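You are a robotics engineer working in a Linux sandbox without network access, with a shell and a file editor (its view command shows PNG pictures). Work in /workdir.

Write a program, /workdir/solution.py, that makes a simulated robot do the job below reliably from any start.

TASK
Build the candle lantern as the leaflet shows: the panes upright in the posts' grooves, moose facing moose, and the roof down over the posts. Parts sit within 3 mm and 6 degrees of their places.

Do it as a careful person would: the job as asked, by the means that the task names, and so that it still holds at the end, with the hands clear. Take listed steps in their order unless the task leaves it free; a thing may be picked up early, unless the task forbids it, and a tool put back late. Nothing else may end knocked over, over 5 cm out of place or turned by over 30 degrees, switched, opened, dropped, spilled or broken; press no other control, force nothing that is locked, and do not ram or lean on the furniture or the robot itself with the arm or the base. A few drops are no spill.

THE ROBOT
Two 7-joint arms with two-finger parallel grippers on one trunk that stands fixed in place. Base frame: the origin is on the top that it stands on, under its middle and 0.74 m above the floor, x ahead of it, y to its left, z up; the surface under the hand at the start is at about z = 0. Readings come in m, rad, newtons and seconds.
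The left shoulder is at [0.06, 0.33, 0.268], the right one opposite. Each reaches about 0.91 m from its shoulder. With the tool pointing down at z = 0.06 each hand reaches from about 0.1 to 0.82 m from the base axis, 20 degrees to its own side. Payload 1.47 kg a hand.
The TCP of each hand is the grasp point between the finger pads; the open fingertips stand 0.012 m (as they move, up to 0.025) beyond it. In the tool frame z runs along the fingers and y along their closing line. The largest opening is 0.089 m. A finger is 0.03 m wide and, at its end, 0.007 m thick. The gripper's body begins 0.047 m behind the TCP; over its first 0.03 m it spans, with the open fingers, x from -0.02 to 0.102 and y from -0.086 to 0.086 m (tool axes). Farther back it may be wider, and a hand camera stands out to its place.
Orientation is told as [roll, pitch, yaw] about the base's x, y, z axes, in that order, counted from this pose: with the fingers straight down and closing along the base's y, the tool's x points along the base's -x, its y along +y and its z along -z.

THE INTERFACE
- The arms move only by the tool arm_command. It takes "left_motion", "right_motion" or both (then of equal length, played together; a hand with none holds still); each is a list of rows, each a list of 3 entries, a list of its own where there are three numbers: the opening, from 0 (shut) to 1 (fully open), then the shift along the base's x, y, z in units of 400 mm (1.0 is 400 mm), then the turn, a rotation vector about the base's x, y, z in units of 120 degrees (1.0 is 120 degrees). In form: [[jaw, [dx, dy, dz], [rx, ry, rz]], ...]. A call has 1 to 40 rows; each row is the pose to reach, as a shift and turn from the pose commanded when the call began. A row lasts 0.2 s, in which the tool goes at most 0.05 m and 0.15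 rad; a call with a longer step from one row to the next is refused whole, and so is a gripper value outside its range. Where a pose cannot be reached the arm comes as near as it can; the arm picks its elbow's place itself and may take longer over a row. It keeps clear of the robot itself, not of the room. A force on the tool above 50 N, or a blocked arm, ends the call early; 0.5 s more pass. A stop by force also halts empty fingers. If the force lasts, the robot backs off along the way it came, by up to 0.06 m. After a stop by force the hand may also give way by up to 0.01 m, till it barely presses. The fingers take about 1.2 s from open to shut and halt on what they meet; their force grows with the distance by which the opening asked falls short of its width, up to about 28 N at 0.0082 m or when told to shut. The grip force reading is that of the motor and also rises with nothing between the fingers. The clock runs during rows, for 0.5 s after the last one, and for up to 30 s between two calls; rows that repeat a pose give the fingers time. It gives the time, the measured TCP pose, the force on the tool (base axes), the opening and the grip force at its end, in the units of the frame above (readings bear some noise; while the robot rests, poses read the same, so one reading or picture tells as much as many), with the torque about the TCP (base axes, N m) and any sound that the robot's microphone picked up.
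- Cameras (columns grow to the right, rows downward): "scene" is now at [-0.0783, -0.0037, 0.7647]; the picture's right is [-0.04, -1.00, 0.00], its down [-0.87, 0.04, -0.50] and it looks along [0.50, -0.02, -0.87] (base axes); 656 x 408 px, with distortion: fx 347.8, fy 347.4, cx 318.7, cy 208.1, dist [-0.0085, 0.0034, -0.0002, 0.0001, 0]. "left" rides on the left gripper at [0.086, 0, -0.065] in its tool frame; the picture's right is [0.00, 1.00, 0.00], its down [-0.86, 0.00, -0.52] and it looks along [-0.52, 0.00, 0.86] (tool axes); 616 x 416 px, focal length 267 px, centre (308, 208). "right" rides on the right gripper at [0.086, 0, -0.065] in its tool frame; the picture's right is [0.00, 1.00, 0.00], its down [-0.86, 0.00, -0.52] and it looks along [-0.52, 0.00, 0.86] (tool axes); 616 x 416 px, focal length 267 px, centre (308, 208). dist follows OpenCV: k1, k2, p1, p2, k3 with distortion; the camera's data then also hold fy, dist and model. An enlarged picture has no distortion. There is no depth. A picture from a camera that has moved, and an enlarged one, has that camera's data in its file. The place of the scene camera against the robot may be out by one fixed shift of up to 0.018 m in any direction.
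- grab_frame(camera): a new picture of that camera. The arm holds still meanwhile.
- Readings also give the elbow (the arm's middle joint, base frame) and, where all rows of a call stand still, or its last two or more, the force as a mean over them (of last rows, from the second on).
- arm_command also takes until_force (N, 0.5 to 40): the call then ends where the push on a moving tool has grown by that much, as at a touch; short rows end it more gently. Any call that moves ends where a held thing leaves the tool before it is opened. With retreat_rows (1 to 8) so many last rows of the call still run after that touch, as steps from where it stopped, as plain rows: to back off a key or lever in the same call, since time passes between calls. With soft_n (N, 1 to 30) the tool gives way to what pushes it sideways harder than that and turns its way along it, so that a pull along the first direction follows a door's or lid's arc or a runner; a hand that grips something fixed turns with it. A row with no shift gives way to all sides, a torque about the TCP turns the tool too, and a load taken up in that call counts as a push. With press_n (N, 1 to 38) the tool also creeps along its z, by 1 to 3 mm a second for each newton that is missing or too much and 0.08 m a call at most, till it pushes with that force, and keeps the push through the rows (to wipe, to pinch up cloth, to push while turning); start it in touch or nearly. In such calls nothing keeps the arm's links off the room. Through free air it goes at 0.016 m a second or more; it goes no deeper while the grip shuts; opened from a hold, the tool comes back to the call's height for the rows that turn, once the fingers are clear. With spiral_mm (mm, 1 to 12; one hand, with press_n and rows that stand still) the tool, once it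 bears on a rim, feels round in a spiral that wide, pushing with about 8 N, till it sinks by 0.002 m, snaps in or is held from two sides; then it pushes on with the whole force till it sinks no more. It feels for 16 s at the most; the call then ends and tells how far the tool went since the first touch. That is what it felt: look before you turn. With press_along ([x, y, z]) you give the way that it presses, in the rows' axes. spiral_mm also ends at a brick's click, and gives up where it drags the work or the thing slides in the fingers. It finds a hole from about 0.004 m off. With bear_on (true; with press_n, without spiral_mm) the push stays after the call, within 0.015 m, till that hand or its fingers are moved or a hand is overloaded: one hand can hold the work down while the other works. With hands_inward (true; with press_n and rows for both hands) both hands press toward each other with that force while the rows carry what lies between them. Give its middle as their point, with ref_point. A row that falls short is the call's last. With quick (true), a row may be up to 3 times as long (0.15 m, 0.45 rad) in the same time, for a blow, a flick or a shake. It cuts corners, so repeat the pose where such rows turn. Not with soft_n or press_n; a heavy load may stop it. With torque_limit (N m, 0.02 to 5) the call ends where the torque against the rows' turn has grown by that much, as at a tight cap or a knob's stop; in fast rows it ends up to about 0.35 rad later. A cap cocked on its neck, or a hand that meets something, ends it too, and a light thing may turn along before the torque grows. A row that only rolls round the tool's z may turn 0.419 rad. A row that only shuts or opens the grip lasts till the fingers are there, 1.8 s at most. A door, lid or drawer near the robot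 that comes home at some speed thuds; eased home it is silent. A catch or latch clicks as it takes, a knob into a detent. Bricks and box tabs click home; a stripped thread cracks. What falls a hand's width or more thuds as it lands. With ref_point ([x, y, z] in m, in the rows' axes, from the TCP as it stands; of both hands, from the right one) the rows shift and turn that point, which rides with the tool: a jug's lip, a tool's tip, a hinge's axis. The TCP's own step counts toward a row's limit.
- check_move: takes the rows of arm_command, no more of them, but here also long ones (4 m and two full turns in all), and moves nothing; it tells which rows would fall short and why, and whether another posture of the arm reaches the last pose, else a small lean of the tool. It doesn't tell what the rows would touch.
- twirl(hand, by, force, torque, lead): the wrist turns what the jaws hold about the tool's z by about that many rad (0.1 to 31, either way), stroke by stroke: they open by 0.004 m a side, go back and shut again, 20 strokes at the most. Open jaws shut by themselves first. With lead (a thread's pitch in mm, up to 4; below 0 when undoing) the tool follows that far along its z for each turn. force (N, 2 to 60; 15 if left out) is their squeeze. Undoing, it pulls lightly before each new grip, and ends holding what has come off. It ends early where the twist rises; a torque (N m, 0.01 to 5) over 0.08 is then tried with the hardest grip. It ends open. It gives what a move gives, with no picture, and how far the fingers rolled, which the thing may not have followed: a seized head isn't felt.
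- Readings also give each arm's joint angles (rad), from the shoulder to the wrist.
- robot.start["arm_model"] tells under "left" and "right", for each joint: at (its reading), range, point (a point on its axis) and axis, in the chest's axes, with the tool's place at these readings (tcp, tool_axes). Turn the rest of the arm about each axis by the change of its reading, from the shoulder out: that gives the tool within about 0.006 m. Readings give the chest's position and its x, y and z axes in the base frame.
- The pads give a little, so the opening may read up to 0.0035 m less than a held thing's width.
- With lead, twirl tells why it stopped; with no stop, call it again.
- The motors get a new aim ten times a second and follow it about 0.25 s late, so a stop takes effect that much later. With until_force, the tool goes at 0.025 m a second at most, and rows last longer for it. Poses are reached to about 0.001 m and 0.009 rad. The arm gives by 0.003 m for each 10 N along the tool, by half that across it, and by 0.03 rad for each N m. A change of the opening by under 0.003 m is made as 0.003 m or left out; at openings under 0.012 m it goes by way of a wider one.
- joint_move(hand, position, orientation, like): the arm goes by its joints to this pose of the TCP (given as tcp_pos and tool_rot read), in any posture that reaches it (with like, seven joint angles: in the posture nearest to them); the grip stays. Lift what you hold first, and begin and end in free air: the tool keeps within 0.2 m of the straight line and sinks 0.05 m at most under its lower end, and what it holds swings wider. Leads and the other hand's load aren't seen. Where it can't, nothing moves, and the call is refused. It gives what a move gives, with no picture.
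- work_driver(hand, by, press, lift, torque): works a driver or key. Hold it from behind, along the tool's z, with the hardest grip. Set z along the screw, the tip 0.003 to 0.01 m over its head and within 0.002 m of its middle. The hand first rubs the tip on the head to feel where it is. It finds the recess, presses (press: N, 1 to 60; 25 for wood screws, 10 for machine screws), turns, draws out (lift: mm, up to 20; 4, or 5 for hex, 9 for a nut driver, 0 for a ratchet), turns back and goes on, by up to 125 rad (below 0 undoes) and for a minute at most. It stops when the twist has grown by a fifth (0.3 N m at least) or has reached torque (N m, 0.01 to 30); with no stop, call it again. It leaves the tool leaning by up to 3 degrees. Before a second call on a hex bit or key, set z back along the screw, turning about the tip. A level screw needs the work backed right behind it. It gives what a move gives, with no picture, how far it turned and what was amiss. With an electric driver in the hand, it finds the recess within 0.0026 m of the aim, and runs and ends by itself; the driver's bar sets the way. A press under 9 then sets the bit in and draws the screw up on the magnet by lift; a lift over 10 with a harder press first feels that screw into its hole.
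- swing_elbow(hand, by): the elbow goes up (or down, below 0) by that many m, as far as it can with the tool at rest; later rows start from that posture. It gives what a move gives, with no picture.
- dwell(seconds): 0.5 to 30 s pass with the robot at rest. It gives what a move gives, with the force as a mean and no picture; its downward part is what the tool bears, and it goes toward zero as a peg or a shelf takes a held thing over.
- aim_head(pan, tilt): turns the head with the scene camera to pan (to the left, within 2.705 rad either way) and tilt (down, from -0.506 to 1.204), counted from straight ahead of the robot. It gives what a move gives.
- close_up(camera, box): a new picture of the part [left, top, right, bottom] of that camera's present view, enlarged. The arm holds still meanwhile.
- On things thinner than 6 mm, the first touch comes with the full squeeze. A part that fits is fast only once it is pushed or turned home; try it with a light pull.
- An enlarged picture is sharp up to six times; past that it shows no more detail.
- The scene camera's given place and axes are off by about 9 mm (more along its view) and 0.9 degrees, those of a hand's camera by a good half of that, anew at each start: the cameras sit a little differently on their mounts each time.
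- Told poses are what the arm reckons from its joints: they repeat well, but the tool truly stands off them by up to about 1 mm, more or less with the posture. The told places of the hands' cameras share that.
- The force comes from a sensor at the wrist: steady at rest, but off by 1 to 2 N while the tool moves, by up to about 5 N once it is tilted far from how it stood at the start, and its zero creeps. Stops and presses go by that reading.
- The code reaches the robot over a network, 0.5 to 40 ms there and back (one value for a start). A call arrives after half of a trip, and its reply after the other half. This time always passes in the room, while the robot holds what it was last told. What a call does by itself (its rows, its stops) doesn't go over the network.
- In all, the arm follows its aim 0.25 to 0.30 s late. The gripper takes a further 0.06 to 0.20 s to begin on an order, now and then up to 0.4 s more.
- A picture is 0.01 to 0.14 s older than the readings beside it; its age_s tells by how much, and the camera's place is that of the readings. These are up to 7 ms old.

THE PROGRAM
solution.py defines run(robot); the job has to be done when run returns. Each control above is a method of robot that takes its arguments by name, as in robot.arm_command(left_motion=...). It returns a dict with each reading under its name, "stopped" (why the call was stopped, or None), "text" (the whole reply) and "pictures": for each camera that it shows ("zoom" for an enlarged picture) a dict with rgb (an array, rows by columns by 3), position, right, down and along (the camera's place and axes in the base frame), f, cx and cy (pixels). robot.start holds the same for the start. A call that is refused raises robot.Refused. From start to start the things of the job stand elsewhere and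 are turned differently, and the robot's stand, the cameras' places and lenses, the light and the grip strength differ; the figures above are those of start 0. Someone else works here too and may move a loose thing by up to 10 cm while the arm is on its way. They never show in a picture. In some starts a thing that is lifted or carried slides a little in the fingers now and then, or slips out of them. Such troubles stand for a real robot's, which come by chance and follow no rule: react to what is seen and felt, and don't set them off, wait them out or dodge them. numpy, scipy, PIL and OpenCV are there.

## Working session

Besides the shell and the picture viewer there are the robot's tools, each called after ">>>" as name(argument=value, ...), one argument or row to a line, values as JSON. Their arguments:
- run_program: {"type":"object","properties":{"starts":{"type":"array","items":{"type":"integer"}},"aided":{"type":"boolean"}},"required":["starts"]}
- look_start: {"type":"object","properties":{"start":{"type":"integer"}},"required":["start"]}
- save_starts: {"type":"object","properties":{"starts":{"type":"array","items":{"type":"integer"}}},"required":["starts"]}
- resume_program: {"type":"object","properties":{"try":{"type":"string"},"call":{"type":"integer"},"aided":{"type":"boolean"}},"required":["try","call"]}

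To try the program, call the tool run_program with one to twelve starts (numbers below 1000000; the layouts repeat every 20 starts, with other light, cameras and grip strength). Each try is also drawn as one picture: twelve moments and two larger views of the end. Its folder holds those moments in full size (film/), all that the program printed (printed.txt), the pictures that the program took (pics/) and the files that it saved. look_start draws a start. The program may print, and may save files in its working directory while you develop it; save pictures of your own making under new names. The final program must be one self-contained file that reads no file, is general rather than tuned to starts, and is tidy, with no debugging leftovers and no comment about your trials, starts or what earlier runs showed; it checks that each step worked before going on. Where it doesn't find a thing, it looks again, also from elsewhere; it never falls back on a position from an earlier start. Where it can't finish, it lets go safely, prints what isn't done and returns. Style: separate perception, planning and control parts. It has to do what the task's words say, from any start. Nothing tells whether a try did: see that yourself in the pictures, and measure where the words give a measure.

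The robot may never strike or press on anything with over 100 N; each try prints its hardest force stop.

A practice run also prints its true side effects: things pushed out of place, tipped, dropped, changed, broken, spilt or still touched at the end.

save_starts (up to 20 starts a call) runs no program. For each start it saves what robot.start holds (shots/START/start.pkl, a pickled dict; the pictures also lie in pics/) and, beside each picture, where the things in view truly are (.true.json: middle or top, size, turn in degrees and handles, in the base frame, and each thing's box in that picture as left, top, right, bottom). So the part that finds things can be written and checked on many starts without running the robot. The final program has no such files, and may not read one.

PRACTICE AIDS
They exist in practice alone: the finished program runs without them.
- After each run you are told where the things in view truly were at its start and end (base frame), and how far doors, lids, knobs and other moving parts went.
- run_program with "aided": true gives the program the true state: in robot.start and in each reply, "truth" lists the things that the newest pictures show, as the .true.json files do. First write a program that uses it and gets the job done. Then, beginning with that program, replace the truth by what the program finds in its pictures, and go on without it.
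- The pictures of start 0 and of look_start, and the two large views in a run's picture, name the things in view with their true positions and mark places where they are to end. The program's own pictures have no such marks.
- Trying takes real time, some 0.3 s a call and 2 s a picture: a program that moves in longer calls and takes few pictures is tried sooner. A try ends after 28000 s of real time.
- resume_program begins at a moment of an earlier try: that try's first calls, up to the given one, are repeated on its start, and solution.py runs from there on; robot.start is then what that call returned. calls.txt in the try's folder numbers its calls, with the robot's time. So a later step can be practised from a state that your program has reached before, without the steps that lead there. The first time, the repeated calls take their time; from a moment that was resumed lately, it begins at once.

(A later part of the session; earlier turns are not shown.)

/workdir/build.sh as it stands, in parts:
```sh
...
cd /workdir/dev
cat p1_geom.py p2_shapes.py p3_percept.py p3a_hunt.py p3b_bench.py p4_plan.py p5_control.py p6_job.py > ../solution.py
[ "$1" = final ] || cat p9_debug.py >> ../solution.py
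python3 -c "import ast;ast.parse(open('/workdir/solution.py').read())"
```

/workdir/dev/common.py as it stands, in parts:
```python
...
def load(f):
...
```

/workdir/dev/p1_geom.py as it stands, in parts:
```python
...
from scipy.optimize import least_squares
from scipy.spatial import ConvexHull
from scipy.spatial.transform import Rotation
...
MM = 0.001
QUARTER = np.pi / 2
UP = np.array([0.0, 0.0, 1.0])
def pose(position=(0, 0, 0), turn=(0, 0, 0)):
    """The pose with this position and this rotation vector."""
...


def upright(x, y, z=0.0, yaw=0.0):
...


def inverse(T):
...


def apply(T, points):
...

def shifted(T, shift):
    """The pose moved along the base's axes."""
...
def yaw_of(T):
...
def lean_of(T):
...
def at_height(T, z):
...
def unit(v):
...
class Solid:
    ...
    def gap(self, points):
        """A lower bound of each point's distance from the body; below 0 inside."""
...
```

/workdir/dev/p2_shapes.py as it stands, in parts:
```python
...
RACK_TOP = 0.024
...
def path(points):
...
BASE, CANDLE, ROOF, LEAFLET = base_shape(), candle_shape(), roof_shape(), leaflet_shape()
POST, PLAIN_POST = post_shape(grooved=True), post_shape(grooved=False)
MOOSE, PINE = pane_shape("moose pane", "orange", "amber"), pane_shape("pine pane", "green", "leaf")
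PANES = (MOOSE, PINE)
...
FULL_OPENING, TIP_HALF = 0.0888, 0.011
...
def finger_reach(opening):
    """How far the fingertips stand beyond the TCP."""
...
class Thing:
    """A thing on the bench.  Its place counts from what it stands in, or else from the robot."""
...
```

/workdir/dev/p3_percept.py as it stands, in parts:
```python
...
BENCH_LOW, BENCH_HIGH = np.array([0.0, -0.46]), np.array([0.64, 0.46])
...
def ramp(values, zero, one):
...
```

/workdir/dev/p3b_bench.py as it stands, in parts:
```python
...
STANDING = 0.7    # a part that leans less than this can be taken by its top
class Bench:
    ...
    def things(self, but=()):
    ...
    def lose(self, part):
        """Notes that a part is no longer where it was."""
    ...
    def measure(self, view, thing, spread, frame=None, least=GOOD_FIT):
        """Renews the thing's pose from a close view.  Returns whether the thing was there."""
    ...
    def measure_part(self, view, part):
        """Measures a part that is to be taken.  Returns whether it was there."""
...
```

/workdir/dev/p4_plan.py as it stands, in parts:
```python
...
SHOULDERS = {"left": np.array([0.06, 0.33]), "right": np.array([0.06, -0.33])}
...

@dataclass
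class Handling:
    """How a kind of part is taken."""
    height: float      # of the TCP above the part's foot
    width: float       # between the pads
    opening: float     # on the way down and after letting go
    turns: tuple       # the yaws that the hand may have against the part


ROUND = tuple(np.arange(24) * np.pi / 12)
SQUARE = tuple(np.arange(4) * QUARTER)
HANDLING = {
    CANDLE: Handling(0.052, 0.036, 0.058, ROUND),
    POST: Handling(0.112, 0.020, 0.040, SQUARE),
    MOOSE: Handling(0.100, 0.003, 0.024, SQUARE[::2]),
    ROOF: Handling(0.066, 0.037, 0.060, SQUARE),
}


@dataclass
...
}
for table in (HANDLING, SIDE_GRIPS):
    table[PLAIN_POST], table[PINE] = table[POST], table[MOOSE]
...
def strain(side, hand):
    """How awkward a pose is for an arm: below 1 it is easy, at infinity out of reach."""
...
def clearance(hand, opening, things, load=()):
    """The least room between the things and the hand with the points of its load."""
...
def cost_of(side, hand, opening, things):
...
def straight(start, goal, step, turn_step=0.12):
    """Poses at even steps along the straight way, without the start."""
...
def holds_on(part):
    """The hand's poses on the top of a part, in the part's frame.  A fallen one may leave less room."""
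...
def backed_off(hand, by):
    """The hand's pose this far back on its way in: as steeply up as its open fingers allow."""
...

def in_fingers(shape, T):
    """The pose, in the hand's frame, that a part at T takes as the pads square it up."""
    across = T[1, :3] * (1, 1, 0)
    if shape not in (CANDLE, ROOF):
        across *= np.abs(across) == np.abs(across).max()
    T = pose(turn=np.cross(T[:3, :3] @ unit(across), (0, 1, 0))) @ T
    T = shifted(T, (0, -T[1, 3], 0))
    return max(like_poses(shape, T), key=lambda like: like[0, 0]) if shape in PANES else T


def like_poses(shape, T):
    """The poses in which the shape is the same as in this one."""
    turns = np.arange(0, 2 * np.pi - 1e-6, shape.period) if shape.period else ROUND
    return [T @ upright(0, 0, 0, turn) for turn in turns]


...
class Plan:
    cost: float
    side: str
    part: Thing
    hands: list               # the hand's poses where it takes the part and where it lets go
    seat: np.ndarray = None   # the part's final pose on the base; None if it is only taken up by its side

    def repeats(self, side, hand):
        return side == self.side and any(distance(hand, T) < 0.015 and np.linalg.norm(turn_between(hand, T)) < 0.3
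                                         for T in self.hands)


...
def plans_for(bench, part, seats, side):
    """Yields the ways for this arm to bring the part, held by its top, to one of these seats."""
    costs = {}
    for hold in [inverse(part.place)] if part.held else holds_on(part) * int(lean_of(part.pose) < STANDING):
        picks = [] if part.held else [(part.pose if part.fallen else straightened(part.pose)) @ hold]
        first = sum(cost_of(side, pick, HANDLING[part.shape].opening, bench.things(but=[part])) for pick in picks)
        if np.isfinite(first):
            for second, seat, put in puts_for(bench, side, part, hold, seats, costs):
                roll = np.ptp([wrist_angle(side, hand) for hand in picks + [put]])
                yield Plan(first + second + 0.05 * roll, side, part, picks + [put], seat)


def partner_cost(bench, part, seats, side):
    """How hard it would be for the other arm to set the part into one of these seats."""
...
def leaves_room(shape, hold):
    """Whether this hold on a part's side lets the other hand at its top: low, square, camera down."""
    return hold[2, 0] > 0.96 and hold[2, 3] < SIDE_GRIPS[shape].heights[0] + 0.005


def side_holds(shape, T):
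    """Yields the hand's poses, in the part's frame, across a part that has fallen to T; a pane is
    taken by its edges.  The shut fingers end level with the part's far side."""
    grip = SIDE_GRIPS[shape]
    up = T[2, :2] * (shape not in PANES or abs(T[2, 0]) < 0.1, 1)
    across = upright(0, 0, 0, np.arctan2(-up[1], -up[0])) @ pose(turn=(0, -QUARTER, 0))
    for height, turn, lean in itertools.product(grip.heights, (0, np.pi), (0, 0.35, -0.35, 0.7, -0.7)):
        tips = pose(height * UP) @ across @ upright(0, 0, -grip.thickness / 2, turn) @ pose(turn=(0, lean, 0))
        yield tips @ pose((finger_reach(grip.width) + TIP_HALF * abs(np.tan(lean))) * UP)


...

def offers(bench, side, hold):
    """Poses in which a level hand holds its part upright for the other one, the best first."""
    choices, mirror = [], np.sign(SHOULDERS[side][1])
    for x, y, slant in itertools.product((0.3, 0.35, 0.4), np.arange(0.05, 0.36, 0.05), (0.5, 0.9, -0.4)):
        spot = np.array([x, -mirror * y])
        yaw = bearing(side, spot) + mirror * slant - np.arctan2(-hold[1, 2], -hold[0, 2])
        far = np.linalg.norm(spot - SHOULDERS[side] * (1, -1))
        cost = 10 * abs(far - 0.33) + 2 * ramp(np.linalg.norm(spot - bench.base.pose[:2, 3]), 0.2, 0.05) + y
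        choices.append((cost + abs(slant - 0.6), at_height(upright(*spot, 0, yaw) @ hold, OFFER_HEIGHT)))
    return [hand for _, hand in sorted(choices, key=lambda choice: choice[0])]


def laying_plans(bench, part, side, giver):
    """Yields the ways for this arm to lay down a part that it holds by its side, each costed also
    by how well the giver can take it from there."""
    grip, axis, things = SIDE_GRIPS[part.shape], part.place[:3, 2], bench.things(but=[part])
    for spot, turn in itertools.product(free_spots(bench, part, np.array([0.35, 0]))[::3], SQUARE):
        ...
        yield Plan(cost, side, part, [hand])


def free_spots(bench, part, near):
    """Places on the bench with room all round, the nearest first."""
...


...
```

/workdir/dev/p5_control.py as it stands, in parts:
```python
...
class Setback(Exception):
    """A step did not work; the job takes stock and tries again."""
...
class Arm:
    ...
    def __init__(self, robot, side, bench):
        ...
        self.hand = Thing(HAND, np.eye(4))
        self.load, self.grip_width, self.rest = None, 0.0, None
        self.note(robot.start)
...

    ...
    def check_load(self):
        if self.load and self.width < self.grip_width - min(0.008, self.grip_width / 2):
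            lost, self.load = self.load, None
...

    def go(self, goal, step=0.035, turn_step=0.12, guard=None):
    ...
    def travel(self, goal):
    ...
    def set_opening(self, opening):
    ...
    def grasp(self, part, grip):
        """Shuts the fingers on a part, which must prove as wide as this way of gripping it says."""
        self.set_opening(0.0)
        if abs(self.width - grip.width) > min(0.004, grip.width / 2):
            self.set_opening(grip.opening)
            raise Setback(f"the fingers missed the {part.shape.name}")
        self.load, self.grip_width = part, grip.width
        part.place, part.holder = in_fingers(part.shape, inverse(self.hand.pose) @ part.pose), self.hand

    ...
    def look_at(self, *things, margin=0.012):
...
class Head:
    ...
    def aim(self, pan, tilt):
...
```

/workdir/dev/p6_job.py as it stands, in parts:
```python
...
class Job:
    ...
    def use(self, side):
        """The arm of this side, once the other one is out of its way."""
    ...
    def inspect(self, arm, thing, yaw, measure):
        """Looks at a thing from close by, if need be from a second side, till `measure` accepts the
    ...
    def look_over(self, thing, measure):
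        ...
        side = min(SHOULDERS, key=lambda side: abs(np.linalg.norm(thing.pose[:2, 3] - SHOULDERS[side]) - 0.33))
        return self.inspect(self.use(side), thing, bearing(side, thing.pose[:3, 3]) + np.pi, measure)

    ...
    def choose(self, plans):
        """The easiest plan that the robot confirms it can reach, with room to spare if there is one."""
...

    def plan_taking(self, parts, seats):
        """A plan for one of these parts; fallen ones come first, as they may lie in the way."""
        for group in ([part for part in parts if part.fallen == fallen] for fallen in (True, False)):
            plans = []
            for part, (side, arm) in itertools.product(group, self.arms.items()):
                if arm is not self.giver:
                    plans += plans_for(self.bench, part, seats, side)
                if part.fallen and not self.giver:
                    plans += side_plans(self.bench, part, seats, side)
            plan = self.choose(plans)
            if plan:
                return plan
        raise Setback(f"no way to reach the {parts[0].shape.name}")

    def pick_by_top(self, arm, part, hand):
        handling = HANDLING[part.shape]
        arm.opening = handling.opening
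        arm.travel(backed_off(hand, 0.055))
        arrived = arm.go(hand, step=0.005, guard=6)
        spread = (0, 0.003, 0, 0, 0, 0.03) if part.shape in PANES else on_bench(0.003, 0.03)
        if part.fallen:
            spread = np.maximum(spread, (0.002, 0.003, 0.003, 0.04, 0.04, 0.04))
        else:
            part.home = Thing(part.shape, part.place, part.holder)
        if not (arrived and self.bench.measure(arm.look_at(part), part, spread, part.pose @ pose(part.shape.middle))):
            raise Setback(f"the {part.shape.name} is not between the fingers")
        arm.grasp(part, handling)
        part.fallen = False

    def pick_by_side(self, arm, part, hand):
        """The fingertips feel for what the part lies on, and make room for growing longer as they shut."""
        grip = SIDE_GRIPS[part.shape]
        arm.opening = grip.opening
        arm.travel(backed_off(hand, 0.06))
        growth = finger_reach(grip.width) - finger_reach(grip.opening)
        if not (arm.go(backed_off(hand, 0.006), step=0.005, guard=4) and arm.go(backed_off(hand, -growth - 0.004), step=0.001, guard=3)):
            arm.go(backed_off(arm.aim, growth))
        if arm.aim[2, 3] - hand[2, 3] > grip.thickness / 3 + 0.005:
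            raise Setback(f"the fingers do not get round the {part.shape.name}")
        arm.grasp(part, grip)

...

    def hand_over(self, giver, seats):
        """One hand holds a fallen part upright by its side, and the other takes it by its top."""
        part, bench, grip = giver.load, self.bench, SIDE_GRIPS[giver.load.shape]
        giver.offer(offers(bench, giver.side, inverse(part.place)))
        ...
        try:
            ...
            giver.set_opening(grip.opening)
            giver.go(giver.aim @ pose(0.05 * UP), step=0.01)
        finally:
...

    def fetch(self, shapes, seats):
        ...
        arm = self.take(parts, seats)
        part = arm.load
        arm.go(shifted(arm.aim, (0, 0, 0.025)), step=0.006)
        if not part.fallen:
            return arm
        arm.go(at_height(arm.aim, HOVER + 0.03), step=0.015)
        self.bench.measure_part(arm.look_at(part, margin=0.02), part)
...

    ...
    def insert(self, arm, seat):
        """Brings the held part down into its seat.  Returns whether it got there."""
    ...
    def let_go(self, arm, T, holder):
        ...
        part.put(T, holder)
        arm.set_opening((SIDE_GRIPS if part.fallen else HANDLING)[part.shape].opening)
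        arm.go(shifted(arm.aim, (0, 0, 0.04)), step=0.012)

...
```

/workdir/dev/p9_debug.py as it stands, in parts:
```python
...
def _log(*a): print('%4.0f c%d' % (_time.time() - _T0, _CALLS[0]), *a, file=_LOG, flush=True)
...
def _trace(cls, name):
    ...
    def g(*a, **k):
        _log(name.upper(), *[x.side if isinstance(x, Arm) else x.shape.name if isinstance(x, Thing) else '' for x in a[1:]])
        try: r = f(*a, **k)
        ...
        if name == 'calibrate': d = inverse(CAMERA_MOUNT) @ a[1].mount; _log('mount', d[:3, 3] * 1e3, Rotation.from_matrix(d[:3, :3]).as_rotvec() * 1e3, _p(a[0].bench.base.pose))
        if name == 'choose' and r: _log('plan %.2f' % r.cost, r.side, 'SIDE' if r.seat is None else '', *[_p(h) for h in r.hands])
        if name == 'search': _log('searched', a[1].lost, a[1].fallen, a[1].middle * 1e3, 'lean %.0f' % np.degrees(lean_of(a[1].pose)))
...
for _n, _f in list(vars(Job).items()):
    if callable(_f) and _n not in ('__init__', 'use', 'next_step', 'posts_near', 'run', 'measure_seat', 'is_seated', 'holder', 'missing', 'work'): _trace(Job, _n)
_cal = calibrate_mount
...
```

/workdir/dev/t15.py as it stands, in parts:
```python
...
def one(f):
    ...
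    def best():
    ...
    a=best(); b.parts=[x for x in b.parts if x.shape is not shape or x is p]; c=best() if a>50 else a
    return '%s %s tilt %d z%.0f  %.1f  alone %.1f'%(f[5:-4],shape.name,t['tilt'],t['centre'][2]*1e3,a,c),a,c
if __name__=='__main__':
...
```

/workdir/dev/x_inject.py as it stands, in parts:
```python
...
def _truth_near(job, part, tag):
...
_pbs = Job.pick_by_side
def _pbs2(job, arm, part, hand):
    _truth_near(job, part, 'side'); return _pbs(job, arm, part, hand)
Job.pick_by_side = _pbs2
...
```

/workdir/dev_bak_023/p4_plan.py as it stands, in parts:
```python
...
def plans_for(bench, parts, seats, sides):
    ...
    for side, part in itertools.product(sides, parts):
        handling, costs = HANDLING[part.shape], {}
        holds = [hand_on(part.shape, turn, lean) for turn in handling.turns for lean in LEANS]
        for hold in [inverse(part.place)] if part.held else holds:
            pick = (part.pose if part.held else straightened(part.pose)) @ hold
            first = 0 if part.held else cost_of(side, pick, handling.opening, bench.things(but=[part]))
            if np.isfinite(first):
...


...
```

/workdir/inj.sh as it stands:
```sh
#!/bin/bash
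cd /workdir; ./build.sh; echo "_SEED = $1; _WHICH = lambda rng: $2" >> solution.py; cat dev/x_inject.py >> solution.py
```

View /workdir/m1.png

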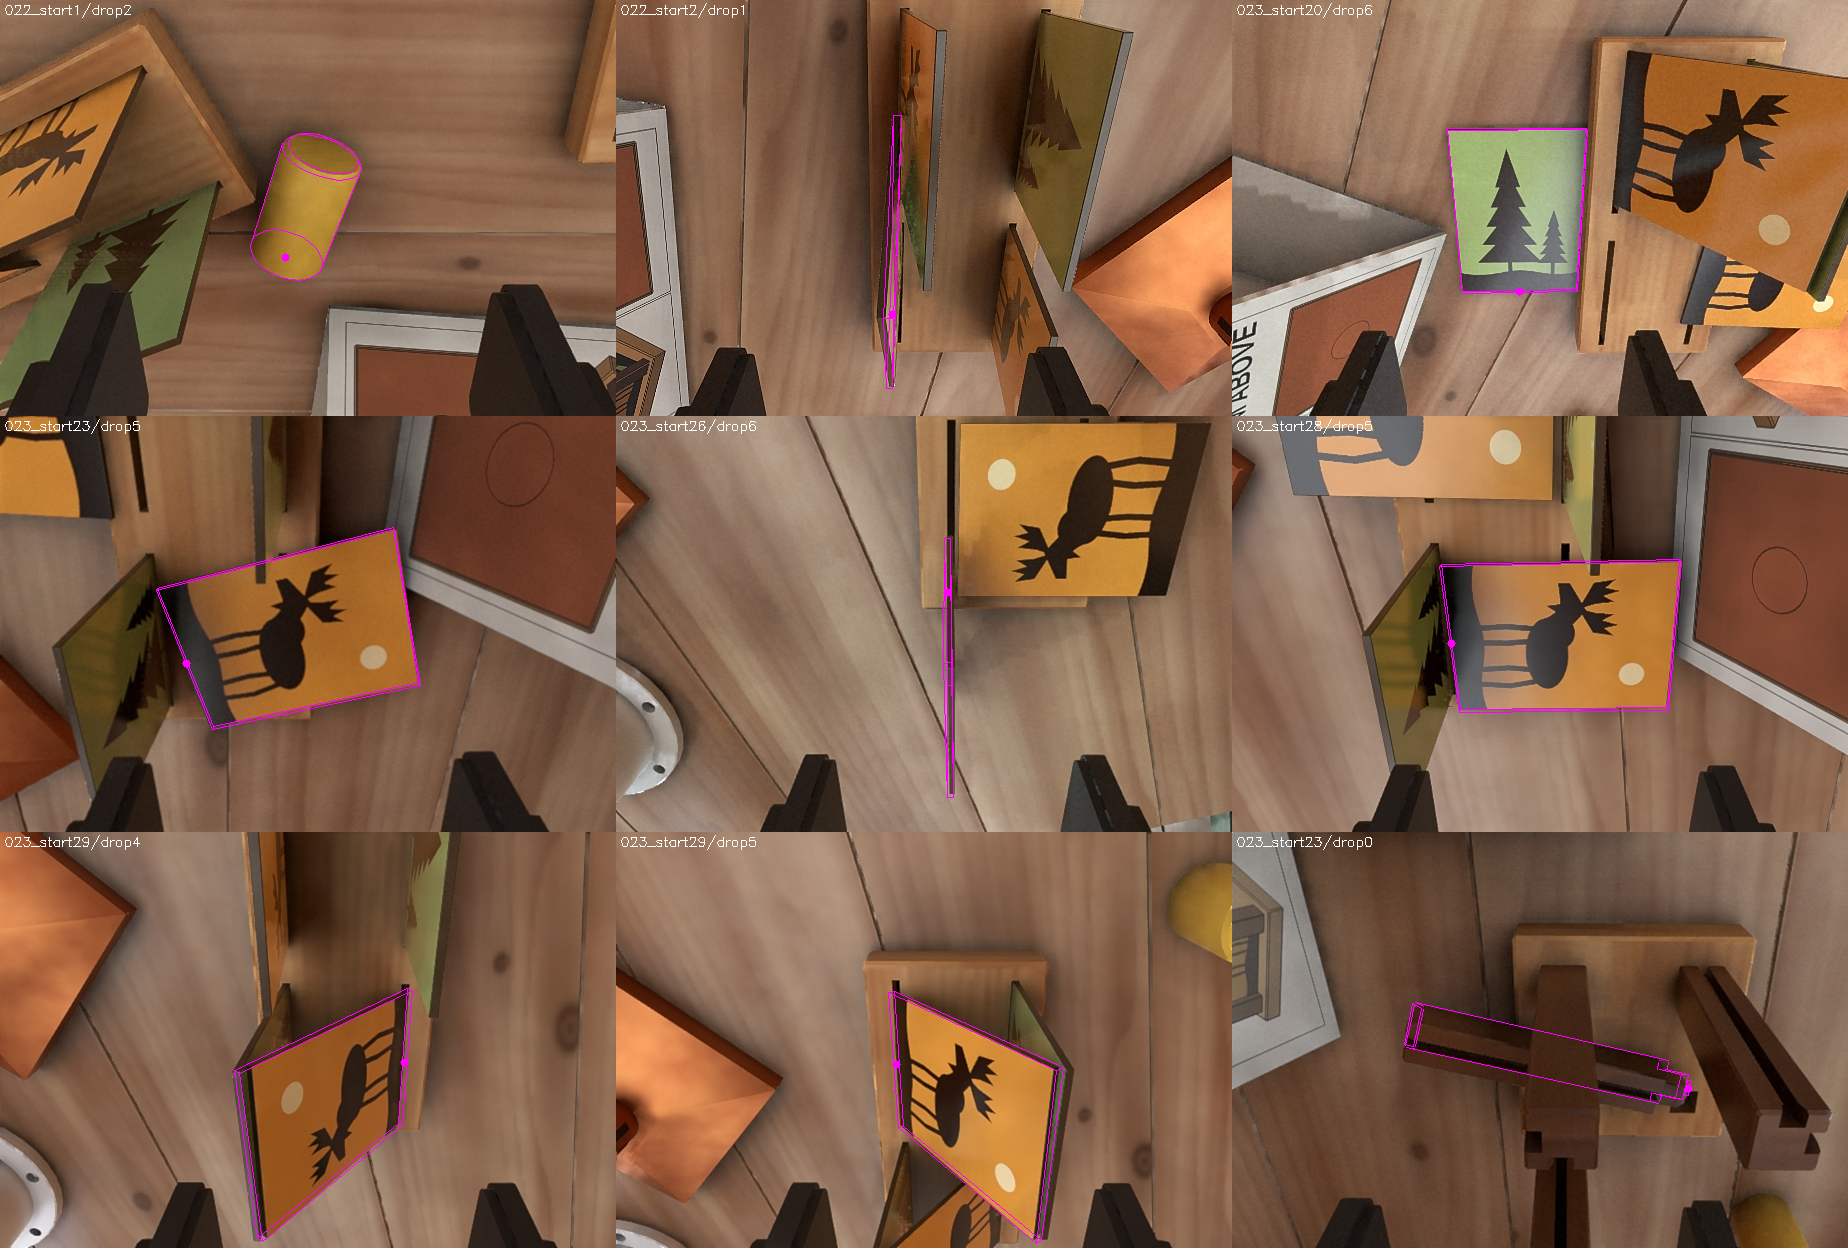

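```bash
cd /workdir; cat > /tmp/e5.py <<'EOF'
import sys; sys.path.insert(0,'/workdir'); from ed import *
cut('p4_plan.py','@dataclass\nclass SideGrip','for table in','''@dataclass
class SideGrip:
    """A way to take a part that has fallen."""
    heights: tuple     # of the fingers above its foot; the first leaves just room for the other hand
    width: float
    opening: float
    depth: float       # how far the shut fingertips go beyond the part's axis
    sides: tuple = (1, 1)         # whether the hand may come along the part's x and along its y
    turns: tuple = SQUARE[::2]    # of the hand, from closing across the part's length


SIDE_GRIPS = {
    CANDLE: [SideGrip((0.015, 0.030, 0.045), 0.036, 0.058, 0.018),
             SideGrip((0.030,), 0.060, FULL_OPENING, -0.003, turns=SQUARE[1::2])],
    POST: [SideGrip((0.060, 0.044, 0.028, 0.080, 0.100, 0.117), 0.020, 0.040, 0.010)],
    MOOSE: [SideGrip((0.050, 0.034, 0.014, 0.075, 0.098), 0.081, FULL_OPENING, 0.0015, (0, 1)),
            SideGrip((0.050, 0.034), 0.003, 0.024, -0.016, (1, 0))],
}
''')
cut('p4_plan.py','def in_fingers','def like_poses','''def in_fingers(shape, T):
    """The pose, in the hand's frame, that a part at T takes as the pads square it up."""
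    across = T[1, :3]
    if shape in (CANDLE, ROOF) and abs(across[2]) < 0.7:
        across = across * (1, 1, 0)
    else:
        across = across * (np.abs(across) == np.abs(across).max())
    T = pose(turn=np.cross(T[:3, :3] @ unit(across), (0, 1, 0))) @ T
    T = shifted(T, (0, -apply(T, shape.middle)[1], 0))
    return max(like_poses(shape, T), key=lambda like: like[0, 0]) if shape in PANES else T


''')
sub('p4_plan.py','''    hands: list               # the hand's poses where it takes the part and where it lets go
    seat: np.ndarray = None   # the part's final pose on the base; None if it is only taken up by its side
''','''    hands: list               # the hand's poses where it meets the part and where it leaves it
    grip: object = None       # none for a push
    seat: np.ndarray = None   # the part's final pose on the base, if this grip can bring it there
''','''    costs = {}
    for hold in [inverse(part.place)] if part.held else holds_on(part) * int(lean_of(part.pose) < STANDING):
''','''    handling, costs = HANDLING[part.shape], {}
    if part.shape not in PANES and lean_of(part.pose) > STANDING and not part.held:
        return
    for hold in [inverse(part.place)] if part.held else holds_on(part):
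''','pick, HANDLING[part.shape].opening, bench','pick, handling.opening, bench','picks + [put], seat)','picks + [put], handling, seat)',
'SIDE_GRIPS[shape].heights[0] + 0.005','SIDE_GRIPS[shape][0].heights[0] + 0.005')
cut('p4_plan.py','def side_holds','def offers','''def side_holds(grip, T):
    """Yields the hand's poses, in the part's frame, on a part that has fallen to T.  Where the part
    seems to lie flat, the fingers close level."""
    up = T[2, :2] * np.maximum(grip.sides, np.abs(T[2, :2]) < 0.1)
    across = upright(0, 0, 0, np.arctan2(-up[1], -up[0])) @ pose(turn=(0, -QUARTER, 0))
    for height, turn, lean in itertools.product(grip.heights, grip.turns, (0, 0.35, -0.35, 0.7, -0.7)):
        yield pose(height * UP) @ across @ tips_at(upright(0, 0, -grip.depth, turn), lean, grip.width)


def tips_at(T, lean, opening):
    """The pose of a hand, leaning about its closing line, whose fingertips end at T."""
    return T @ pose(turn=(0, lean, 0)) @ pose((finger_reach(opening) + TIP_HALF * abs(np.tan(lean))) * UP)


def side_plans(bench, part, seats, side):
    """Yields the ways for this arm to take a fallen part by its side, and no other part with it."""
    extra = 5 + partner_cost(bench, part, seats, side)
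    others = [other for other in bench.things(but=[part]) if other in bench.parts]
    for grip in SIDE_GRIPS[part.shape]:
        for hold in side_holds(grip, part.pose):
            hand = part.pose @ hold
            cost = np.mean([cost_of(side, backed_off(hand, by), grip.opening, bench.things()) for by in (0.008, 0.03, 0.06)])
            if np.isfinite(cost) and clearance(backed_off(hand, -0.007), max(grip.width - 0.008, 0), others) > 0.002:
                cost += 3 * (not leaves_room(part.shape, hold)) + 10 * abs(hold[2, 3] - grip.heights[0])
                yield Plan(cost + extra, side, part, [hand], grip)


def clear_pushes(bench, part):
    """Yields the shifts that bring a fallen part into the open without meeting anything, and how
    crowded it still lies then."""
    points, others = part.points(), bench.things(but=[part])
    around = KDTree(np.vstack([other.points() for other in others])[:, :2])
    solids = [solid for other in others for solid in other.solids()]

    def crowding(shift):
        return ramp(around.query((points + shift)[:, :2])[0], 0.08, 0).mean()

    def depth(shift):
        return -min(0, *[solid.gap(points + shift + 0.004 * UP).min() for solid in solids])

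    first = np.arctan2(*part.pose[1::-1, 2])
    for heading, length in itertools.product(first + np.arange(12) * np.pi / 6, (0.06, 0.12)):
        shift = length * np.array([np.cos(heading), np.sin(heading), 0])
        on_bench = np.all((part.middle + shift)[:2] == np.clip((part.middle + shift)[:2], BENCH_LOW, BENCH_HIGH))
        if on_bench and crowding(shift) < crowding(0) - 0.1 and all(
                depth(share * shift) < depth(0) + MM for share in np.arange(0.002, length, 0.002) / length):
            yield shift, crowding(shift)


def pushing_plans(bench, part, sides):
    """Yields the ways to push a fallen part into the open with shut fingertips."""
    others = bench.things(but=[part])
    for shift, crowding in clear_pushes(bench, part):
        way, points = unit(shift), part.points()
        for aside, floor in itertools.product((0, 0.02, -0.02), (0, RACK_TOP)):
            offsets = points - part.middle - aside * np.cross(UP, way)
            behind = points[(np.abs(offsets @ np.cross(UP, way)) < 0.009) & (offsets @ way < 0.01)]
            behind = behind[behind @ way < (behind @ way).min(initial=9) + 0.004]
            if not len(behind) or behind[:, 2].max() < floor - 0.002:
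                continue
            tips = behind.mean(axis=0) - 0.024 * way
            tips[2] = max(floor + 0.0005, tips[2] - 0.012)
            for side, turn, lean in itertools.product(sides, SQUARE, (0, 0.5, -0.5)):
                start = tips_at(upright(*tips, np.arctan2(way[1], way[0]) + turn), lean, 0)
                end = shifted(start, shift + 0.012 * way)
                cost = cost_of(side, shifted(start, 0.006 * UP), 0, bench.things()) + strain(side, end)
                if np.isfinite(cost) and all(clearance(shifted(hand, 0.006 * UP), 0, others) > 0.003
                                             for hand in straight(start, end, 0.015)):
                    yield Plan(cost + 8 * crowding + 50 * abs(aside), side, part, [start, end])


''')
cut('p4_plan.py','    grip, axis, things = SIDE_GRIPS','def free_spots','''    axis, things, best = part.place[:3, 2], bench.things(but=[part]), SIDE_GRIPS[part.shape][0]
    lean = np.sign(axis[0]) * np.arcsin(axis[2])
    for spot, turn in itertools.product(free_spots(bench, part, np.array([0.35, 0]))[::3], SQUARE):
        hand = upright(0, 0, 0, turn) @ pose(turn=(0, lean, 0))
        points = apply(hand @ part.place, part.shape.skeleton)
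        hand = shifted(hand, np.r_[spot - points.mean(axis=0)[:2], -points[:, 2].min()])
        anew = hand @ part.place @ next(side_holds(best, hand @ part.place))
        cost = sum(cost_of(arm, backed_off(T, 0.02), best.opening, things) for arm, T in ((side, hand), (giver, anew)))
        yield Plan(cost, side, part, [hand])


''')
sub('p1_geom.py','import ConvexHull','import ConvexHull, KDTree')
sub('p5_control.py','self.load, self.grip_width, self.rest = None, 0.0, None','self.load = self.grip = None\n        self.rest = None    # the joint angles when parked',
'self.width < self.grip_width - min(0.008, self.grip_width / 2):','self.width < self.grip.width - min(0.008, self.grip.width / 2):',
'self.load, self.grip_width = part, grip.width','self.load, self.grip = part, grip',
'''        if abs(self.width - grip.width) > min(0.004, grip.width / 2):
''','''        if not -min(0.004, grip.width / 2) < self.width - grip.width < 0.004 + grip.width / 20:
''')
cut('p6_job.py','    def plan_taking','    def hand_over','''    def plan_taking(self, parts, seats):
        """A plan for one of these parts.  Fallen ones come first, as they may lie in the way; one that
        offers no grip waits for the others, and is then pushed into the open."""
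        bench, sides = self.bench, [side for side, arm in self.arms.items() if arm is not self.giver]
        loose = [] if self.giver else [part for part in parts if part.fallen]

        def by_top(fallen):
            return [plan for part in parts if part.fallen == fallen for side in sides
                    for plan in plans_for(bench, part, seats, side)]

        by_side = [plan for part in loose for side in sides for plan in side_plans(bench, part, seats, side)]
        plan = (self.choose(by_top(fallen=True) + by_side) or self.choose(by_top(fallen=False))
                or self.choose(plan for part in loose for plan in pushing_plans(bench, part, sides)))
        if not plan:
            raise Setback(f"no way to reach the {parts[0].shape.name}")
        return plan

    def pick_by_top(self, arm, plan):
        part, hand = plan.part, plan.hands[0]
        arrived = arm.go(hand, step=0.005, guard=6)
        spread = (0, 0.003, 0, 0, 0, 0.03) if part.shape in PANES else on_bench(0.003, 0.03)
        if part.fallen:
            spread = np.maximum(spread, (0.002, 0.003, 0.003, 0.04, 0.04, 0.04))
        else:
            part.home = Thing(part.shape, part.place, part.holder)
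        if not (arrived and self.bench.measure(arm.look_at(part), part, spread, part.pose @ pose(part.shape.middle))):
            raise Setback(f"the {part.shape.name} is not between the fingers")
        arm.grasp(part, plan.grip)
        part.fallen = False

    @staticmethod
    def pick_by_side(arm, plan):
        """The fingertips feel for what the part lies on, and leave room to grow longer as they shut."""
        grip, hand = plan.grip, plan.hands[0]
        growth = finger_reach(grip.width) - finger_reach(grip.opening)
        if not (arm.go(backed_off(hand, 0.006), step=0.005, guard=4)
                and arm.go(backed_off(hand, -growth - 0.004 * (grip.depth > 0)), step=0.001, guard=3)):
            arm.go(backed_off(arm.aim, growth))
        if arm.aim[2, 3] - hand[2, 3] > 0.7 * abs(grip.depth) + 0.005:
            raise Setback(f"the fingers do not get round the {plan.part.shape.name}")
        arm.grasp(plan.part, grip)

    def push_clear(self, arm, plan):
        start, end = plan.hands
        arm.go(start, step=0.004, guard=3)
        if arm.aim[2, 3] - start[2, 3] > 0.003:
            raise Setback(f"the fingers do not get behind the {plan.part.shape.name}")
        arm.go(at_height(end, arm.aim[2, 3]), step=0.005, guard=4)
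        arm.go(shifted(arm.aim, 0.1 * (start - end)[:3, 3] + 0.02 * UP), step=0.01)
        self.bench.lose(plan.part)

    def take(self, parts, seats):
        """Measures one of these parts and takes it, or pushes it clear.  Returns the arm."""
        plan = self.plan_taking(parts, seats)
        arm, part, name = self.use(plan.side), plan.part, plan.part.shape.name
        arm.opening = HANDLING[part.shape].opening
        if not self.inspect(arm, part, yaw_of(plan.hands[0]), lambda view: self.bench.measure_part(view, part)):
            self.bench.lose(part)
            raise Setback(f"the {name} is not where it was seen")
        if part.shape.name != name:
            raise Setback("that pane shows the other picture")
        plan = self.plan_taking([part], seats)
        arm = self.use(plan.side)
        arm.opening = plan.grip.opening if plan.grip else 0.0
        try:
            arm.travel(backed_off(plan.hands[0], 0.055))
            {Handling: self.pick_by_top, SideGrip: self.pick_by_side}.get(type(plan.grip), self.push_clear)(arm, plan)
        except Setback:
            self.failed.append((arm.side, plan.hands[0]))
            self.bench.lose(part)
            raise
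        return arm

''')
sub('p6_job.py','part, bench, grip = giver.load, self.bench, SIDE_GRIPS[giver.load.shape]','part, bench, grip = giver.load, self.bench, giver.grip',
'''        part = arm.load
        arm.go(shifted(arm.aim, (0, 0, 0.025)), step=0.006)
''','''        part = arm.load
        if not part:
            return None
        arm.go(shifted(arm.aim, (0, 0, 0.025)), step=0.006)
''','arm.set_opening((SIDE_GRIPS if part.fallen else HANDLING)[part.shape].opening)','arm.set_opening(arm.grip.opening)',
'''        return self.inspect(self.use(side), thing''','''        self.arms[side].opening = FULL_OPENING
        return self.inspect(self.use(side), thing''',
'''            giver.go(giver.aim @ pose(0.05 * UP), step=0.01)''','''            giver.go(giver.aim @ pose(0.055 * UP), step=0.01)''')
sub('x_inject.py','''def _pbs2(job, arm, part, hand):
    _truth_near(job, part, 'side'); return _pbs(job, arm, part, hand)''','''def _pbs2(job, arm, plan):
    _truth_near(job, plan.part, 'side'); return _pbs(arm, plan)''')
sub('p9_debug.py',"'SIDE' if r.seat is None else ''","'PUSH/LAY' if r.grip is None else 'SIDE w%.3f' % r.grip.width if r.seat is None else ''","'holder', 'missing', 'work')","'holder', 'missing', 'work', 'pick_by_side', 'overview', 'plan_taking', 'look_over')",
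"        _log(name.upper(),","        name == 'choose' or _log(name.upper(),")
EOF
python3 /tmp/e5.py; python3 - <<'EOF'
s=open('/workdir/dev/t15.py').read()
s=s.replace("    return '%s %s tilt","    t0=time.time(); ps=sorted(pushing_plans(b,p,list(SHOULDERS)),key=lambda q:q.cost) if c>50 else []\n    if c>50: print(f,len(ps),'t%.1f'%(time.time()-t0),[(q.side,round(q.cost,1),q.hands[0][:3,3].round(3),(q.hands[1]-q.hands[0])[:2,3].round(2),round(lean_of(q.hands[0]),1)) for q in ps[:1]])\n    return '%s %s tilt")
open('/workdir/dev/t15.py','w').write(s)
EOF
time python3 dev/t15.py | sed 's/np.float64//g; s/array//g'
```

```text
runs/023_start20/drop6.pkl 67 t0.8 [('right', (6.8), ([ 0.478, -0.156,  0.026]), ([ 0.05, -0.12]), (0.0))]
runs/023_start29/drop4.pkl 35 t6.4 [('right', (6.1), ([ 0.354, -0.221,  0.083]), ([-0.03, -0.13]), (0.0))]
runs/023_start29/drop5.pkl 0 t1.5 []
runs/023_start23/drop5.pkl 0 t1.4 []
runs/023_start28/drop5.pkl 6 t0.5 [('right', (11.8), ([ 0.422, -0.179,  0.052]), ([-0.01, -0.13]), (0.5))]
023_start20/drop6 pine pane tilt 90 z2  99.0  alone 99.0
023_start23/drop0 post tilt 90 z34  99.0  alone 10.0
023_start23/drop1 post tilt 117 z38  99.0  alone 8.1
023_start23/drop5 moose pane tilt 90 z26  99.0  alone 99.0
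023_start26/drop0 post tilt 90 z34  99.0  alone 6.9
023_start28/drop5 moose pane tilt 90 z26  99.0  alone 99.0
023_start29/drop4 moose pane tilt 36 z68  99.0  alone 99.0
023_start29/drop5 moose pane tilt 36 z68  99.0  alone 99.0
50 [ 1.  1.  5.  7.  7.  7.  8.  8.  8.  8.  8.  8.  9.  9.  9.  9.  9.  9. 10. 10. 10. 10. 10. 10. 10. 11. 11. 11. 11. 11. 11. 11. 11. 12. 12. 12. 12. 12. 13. 13. 15. 16. 99. 99. 99. 99. 99. 99. 99.
 99.]
real	0m26.073s
user	0m43.272s
sys	0m0.429s
```

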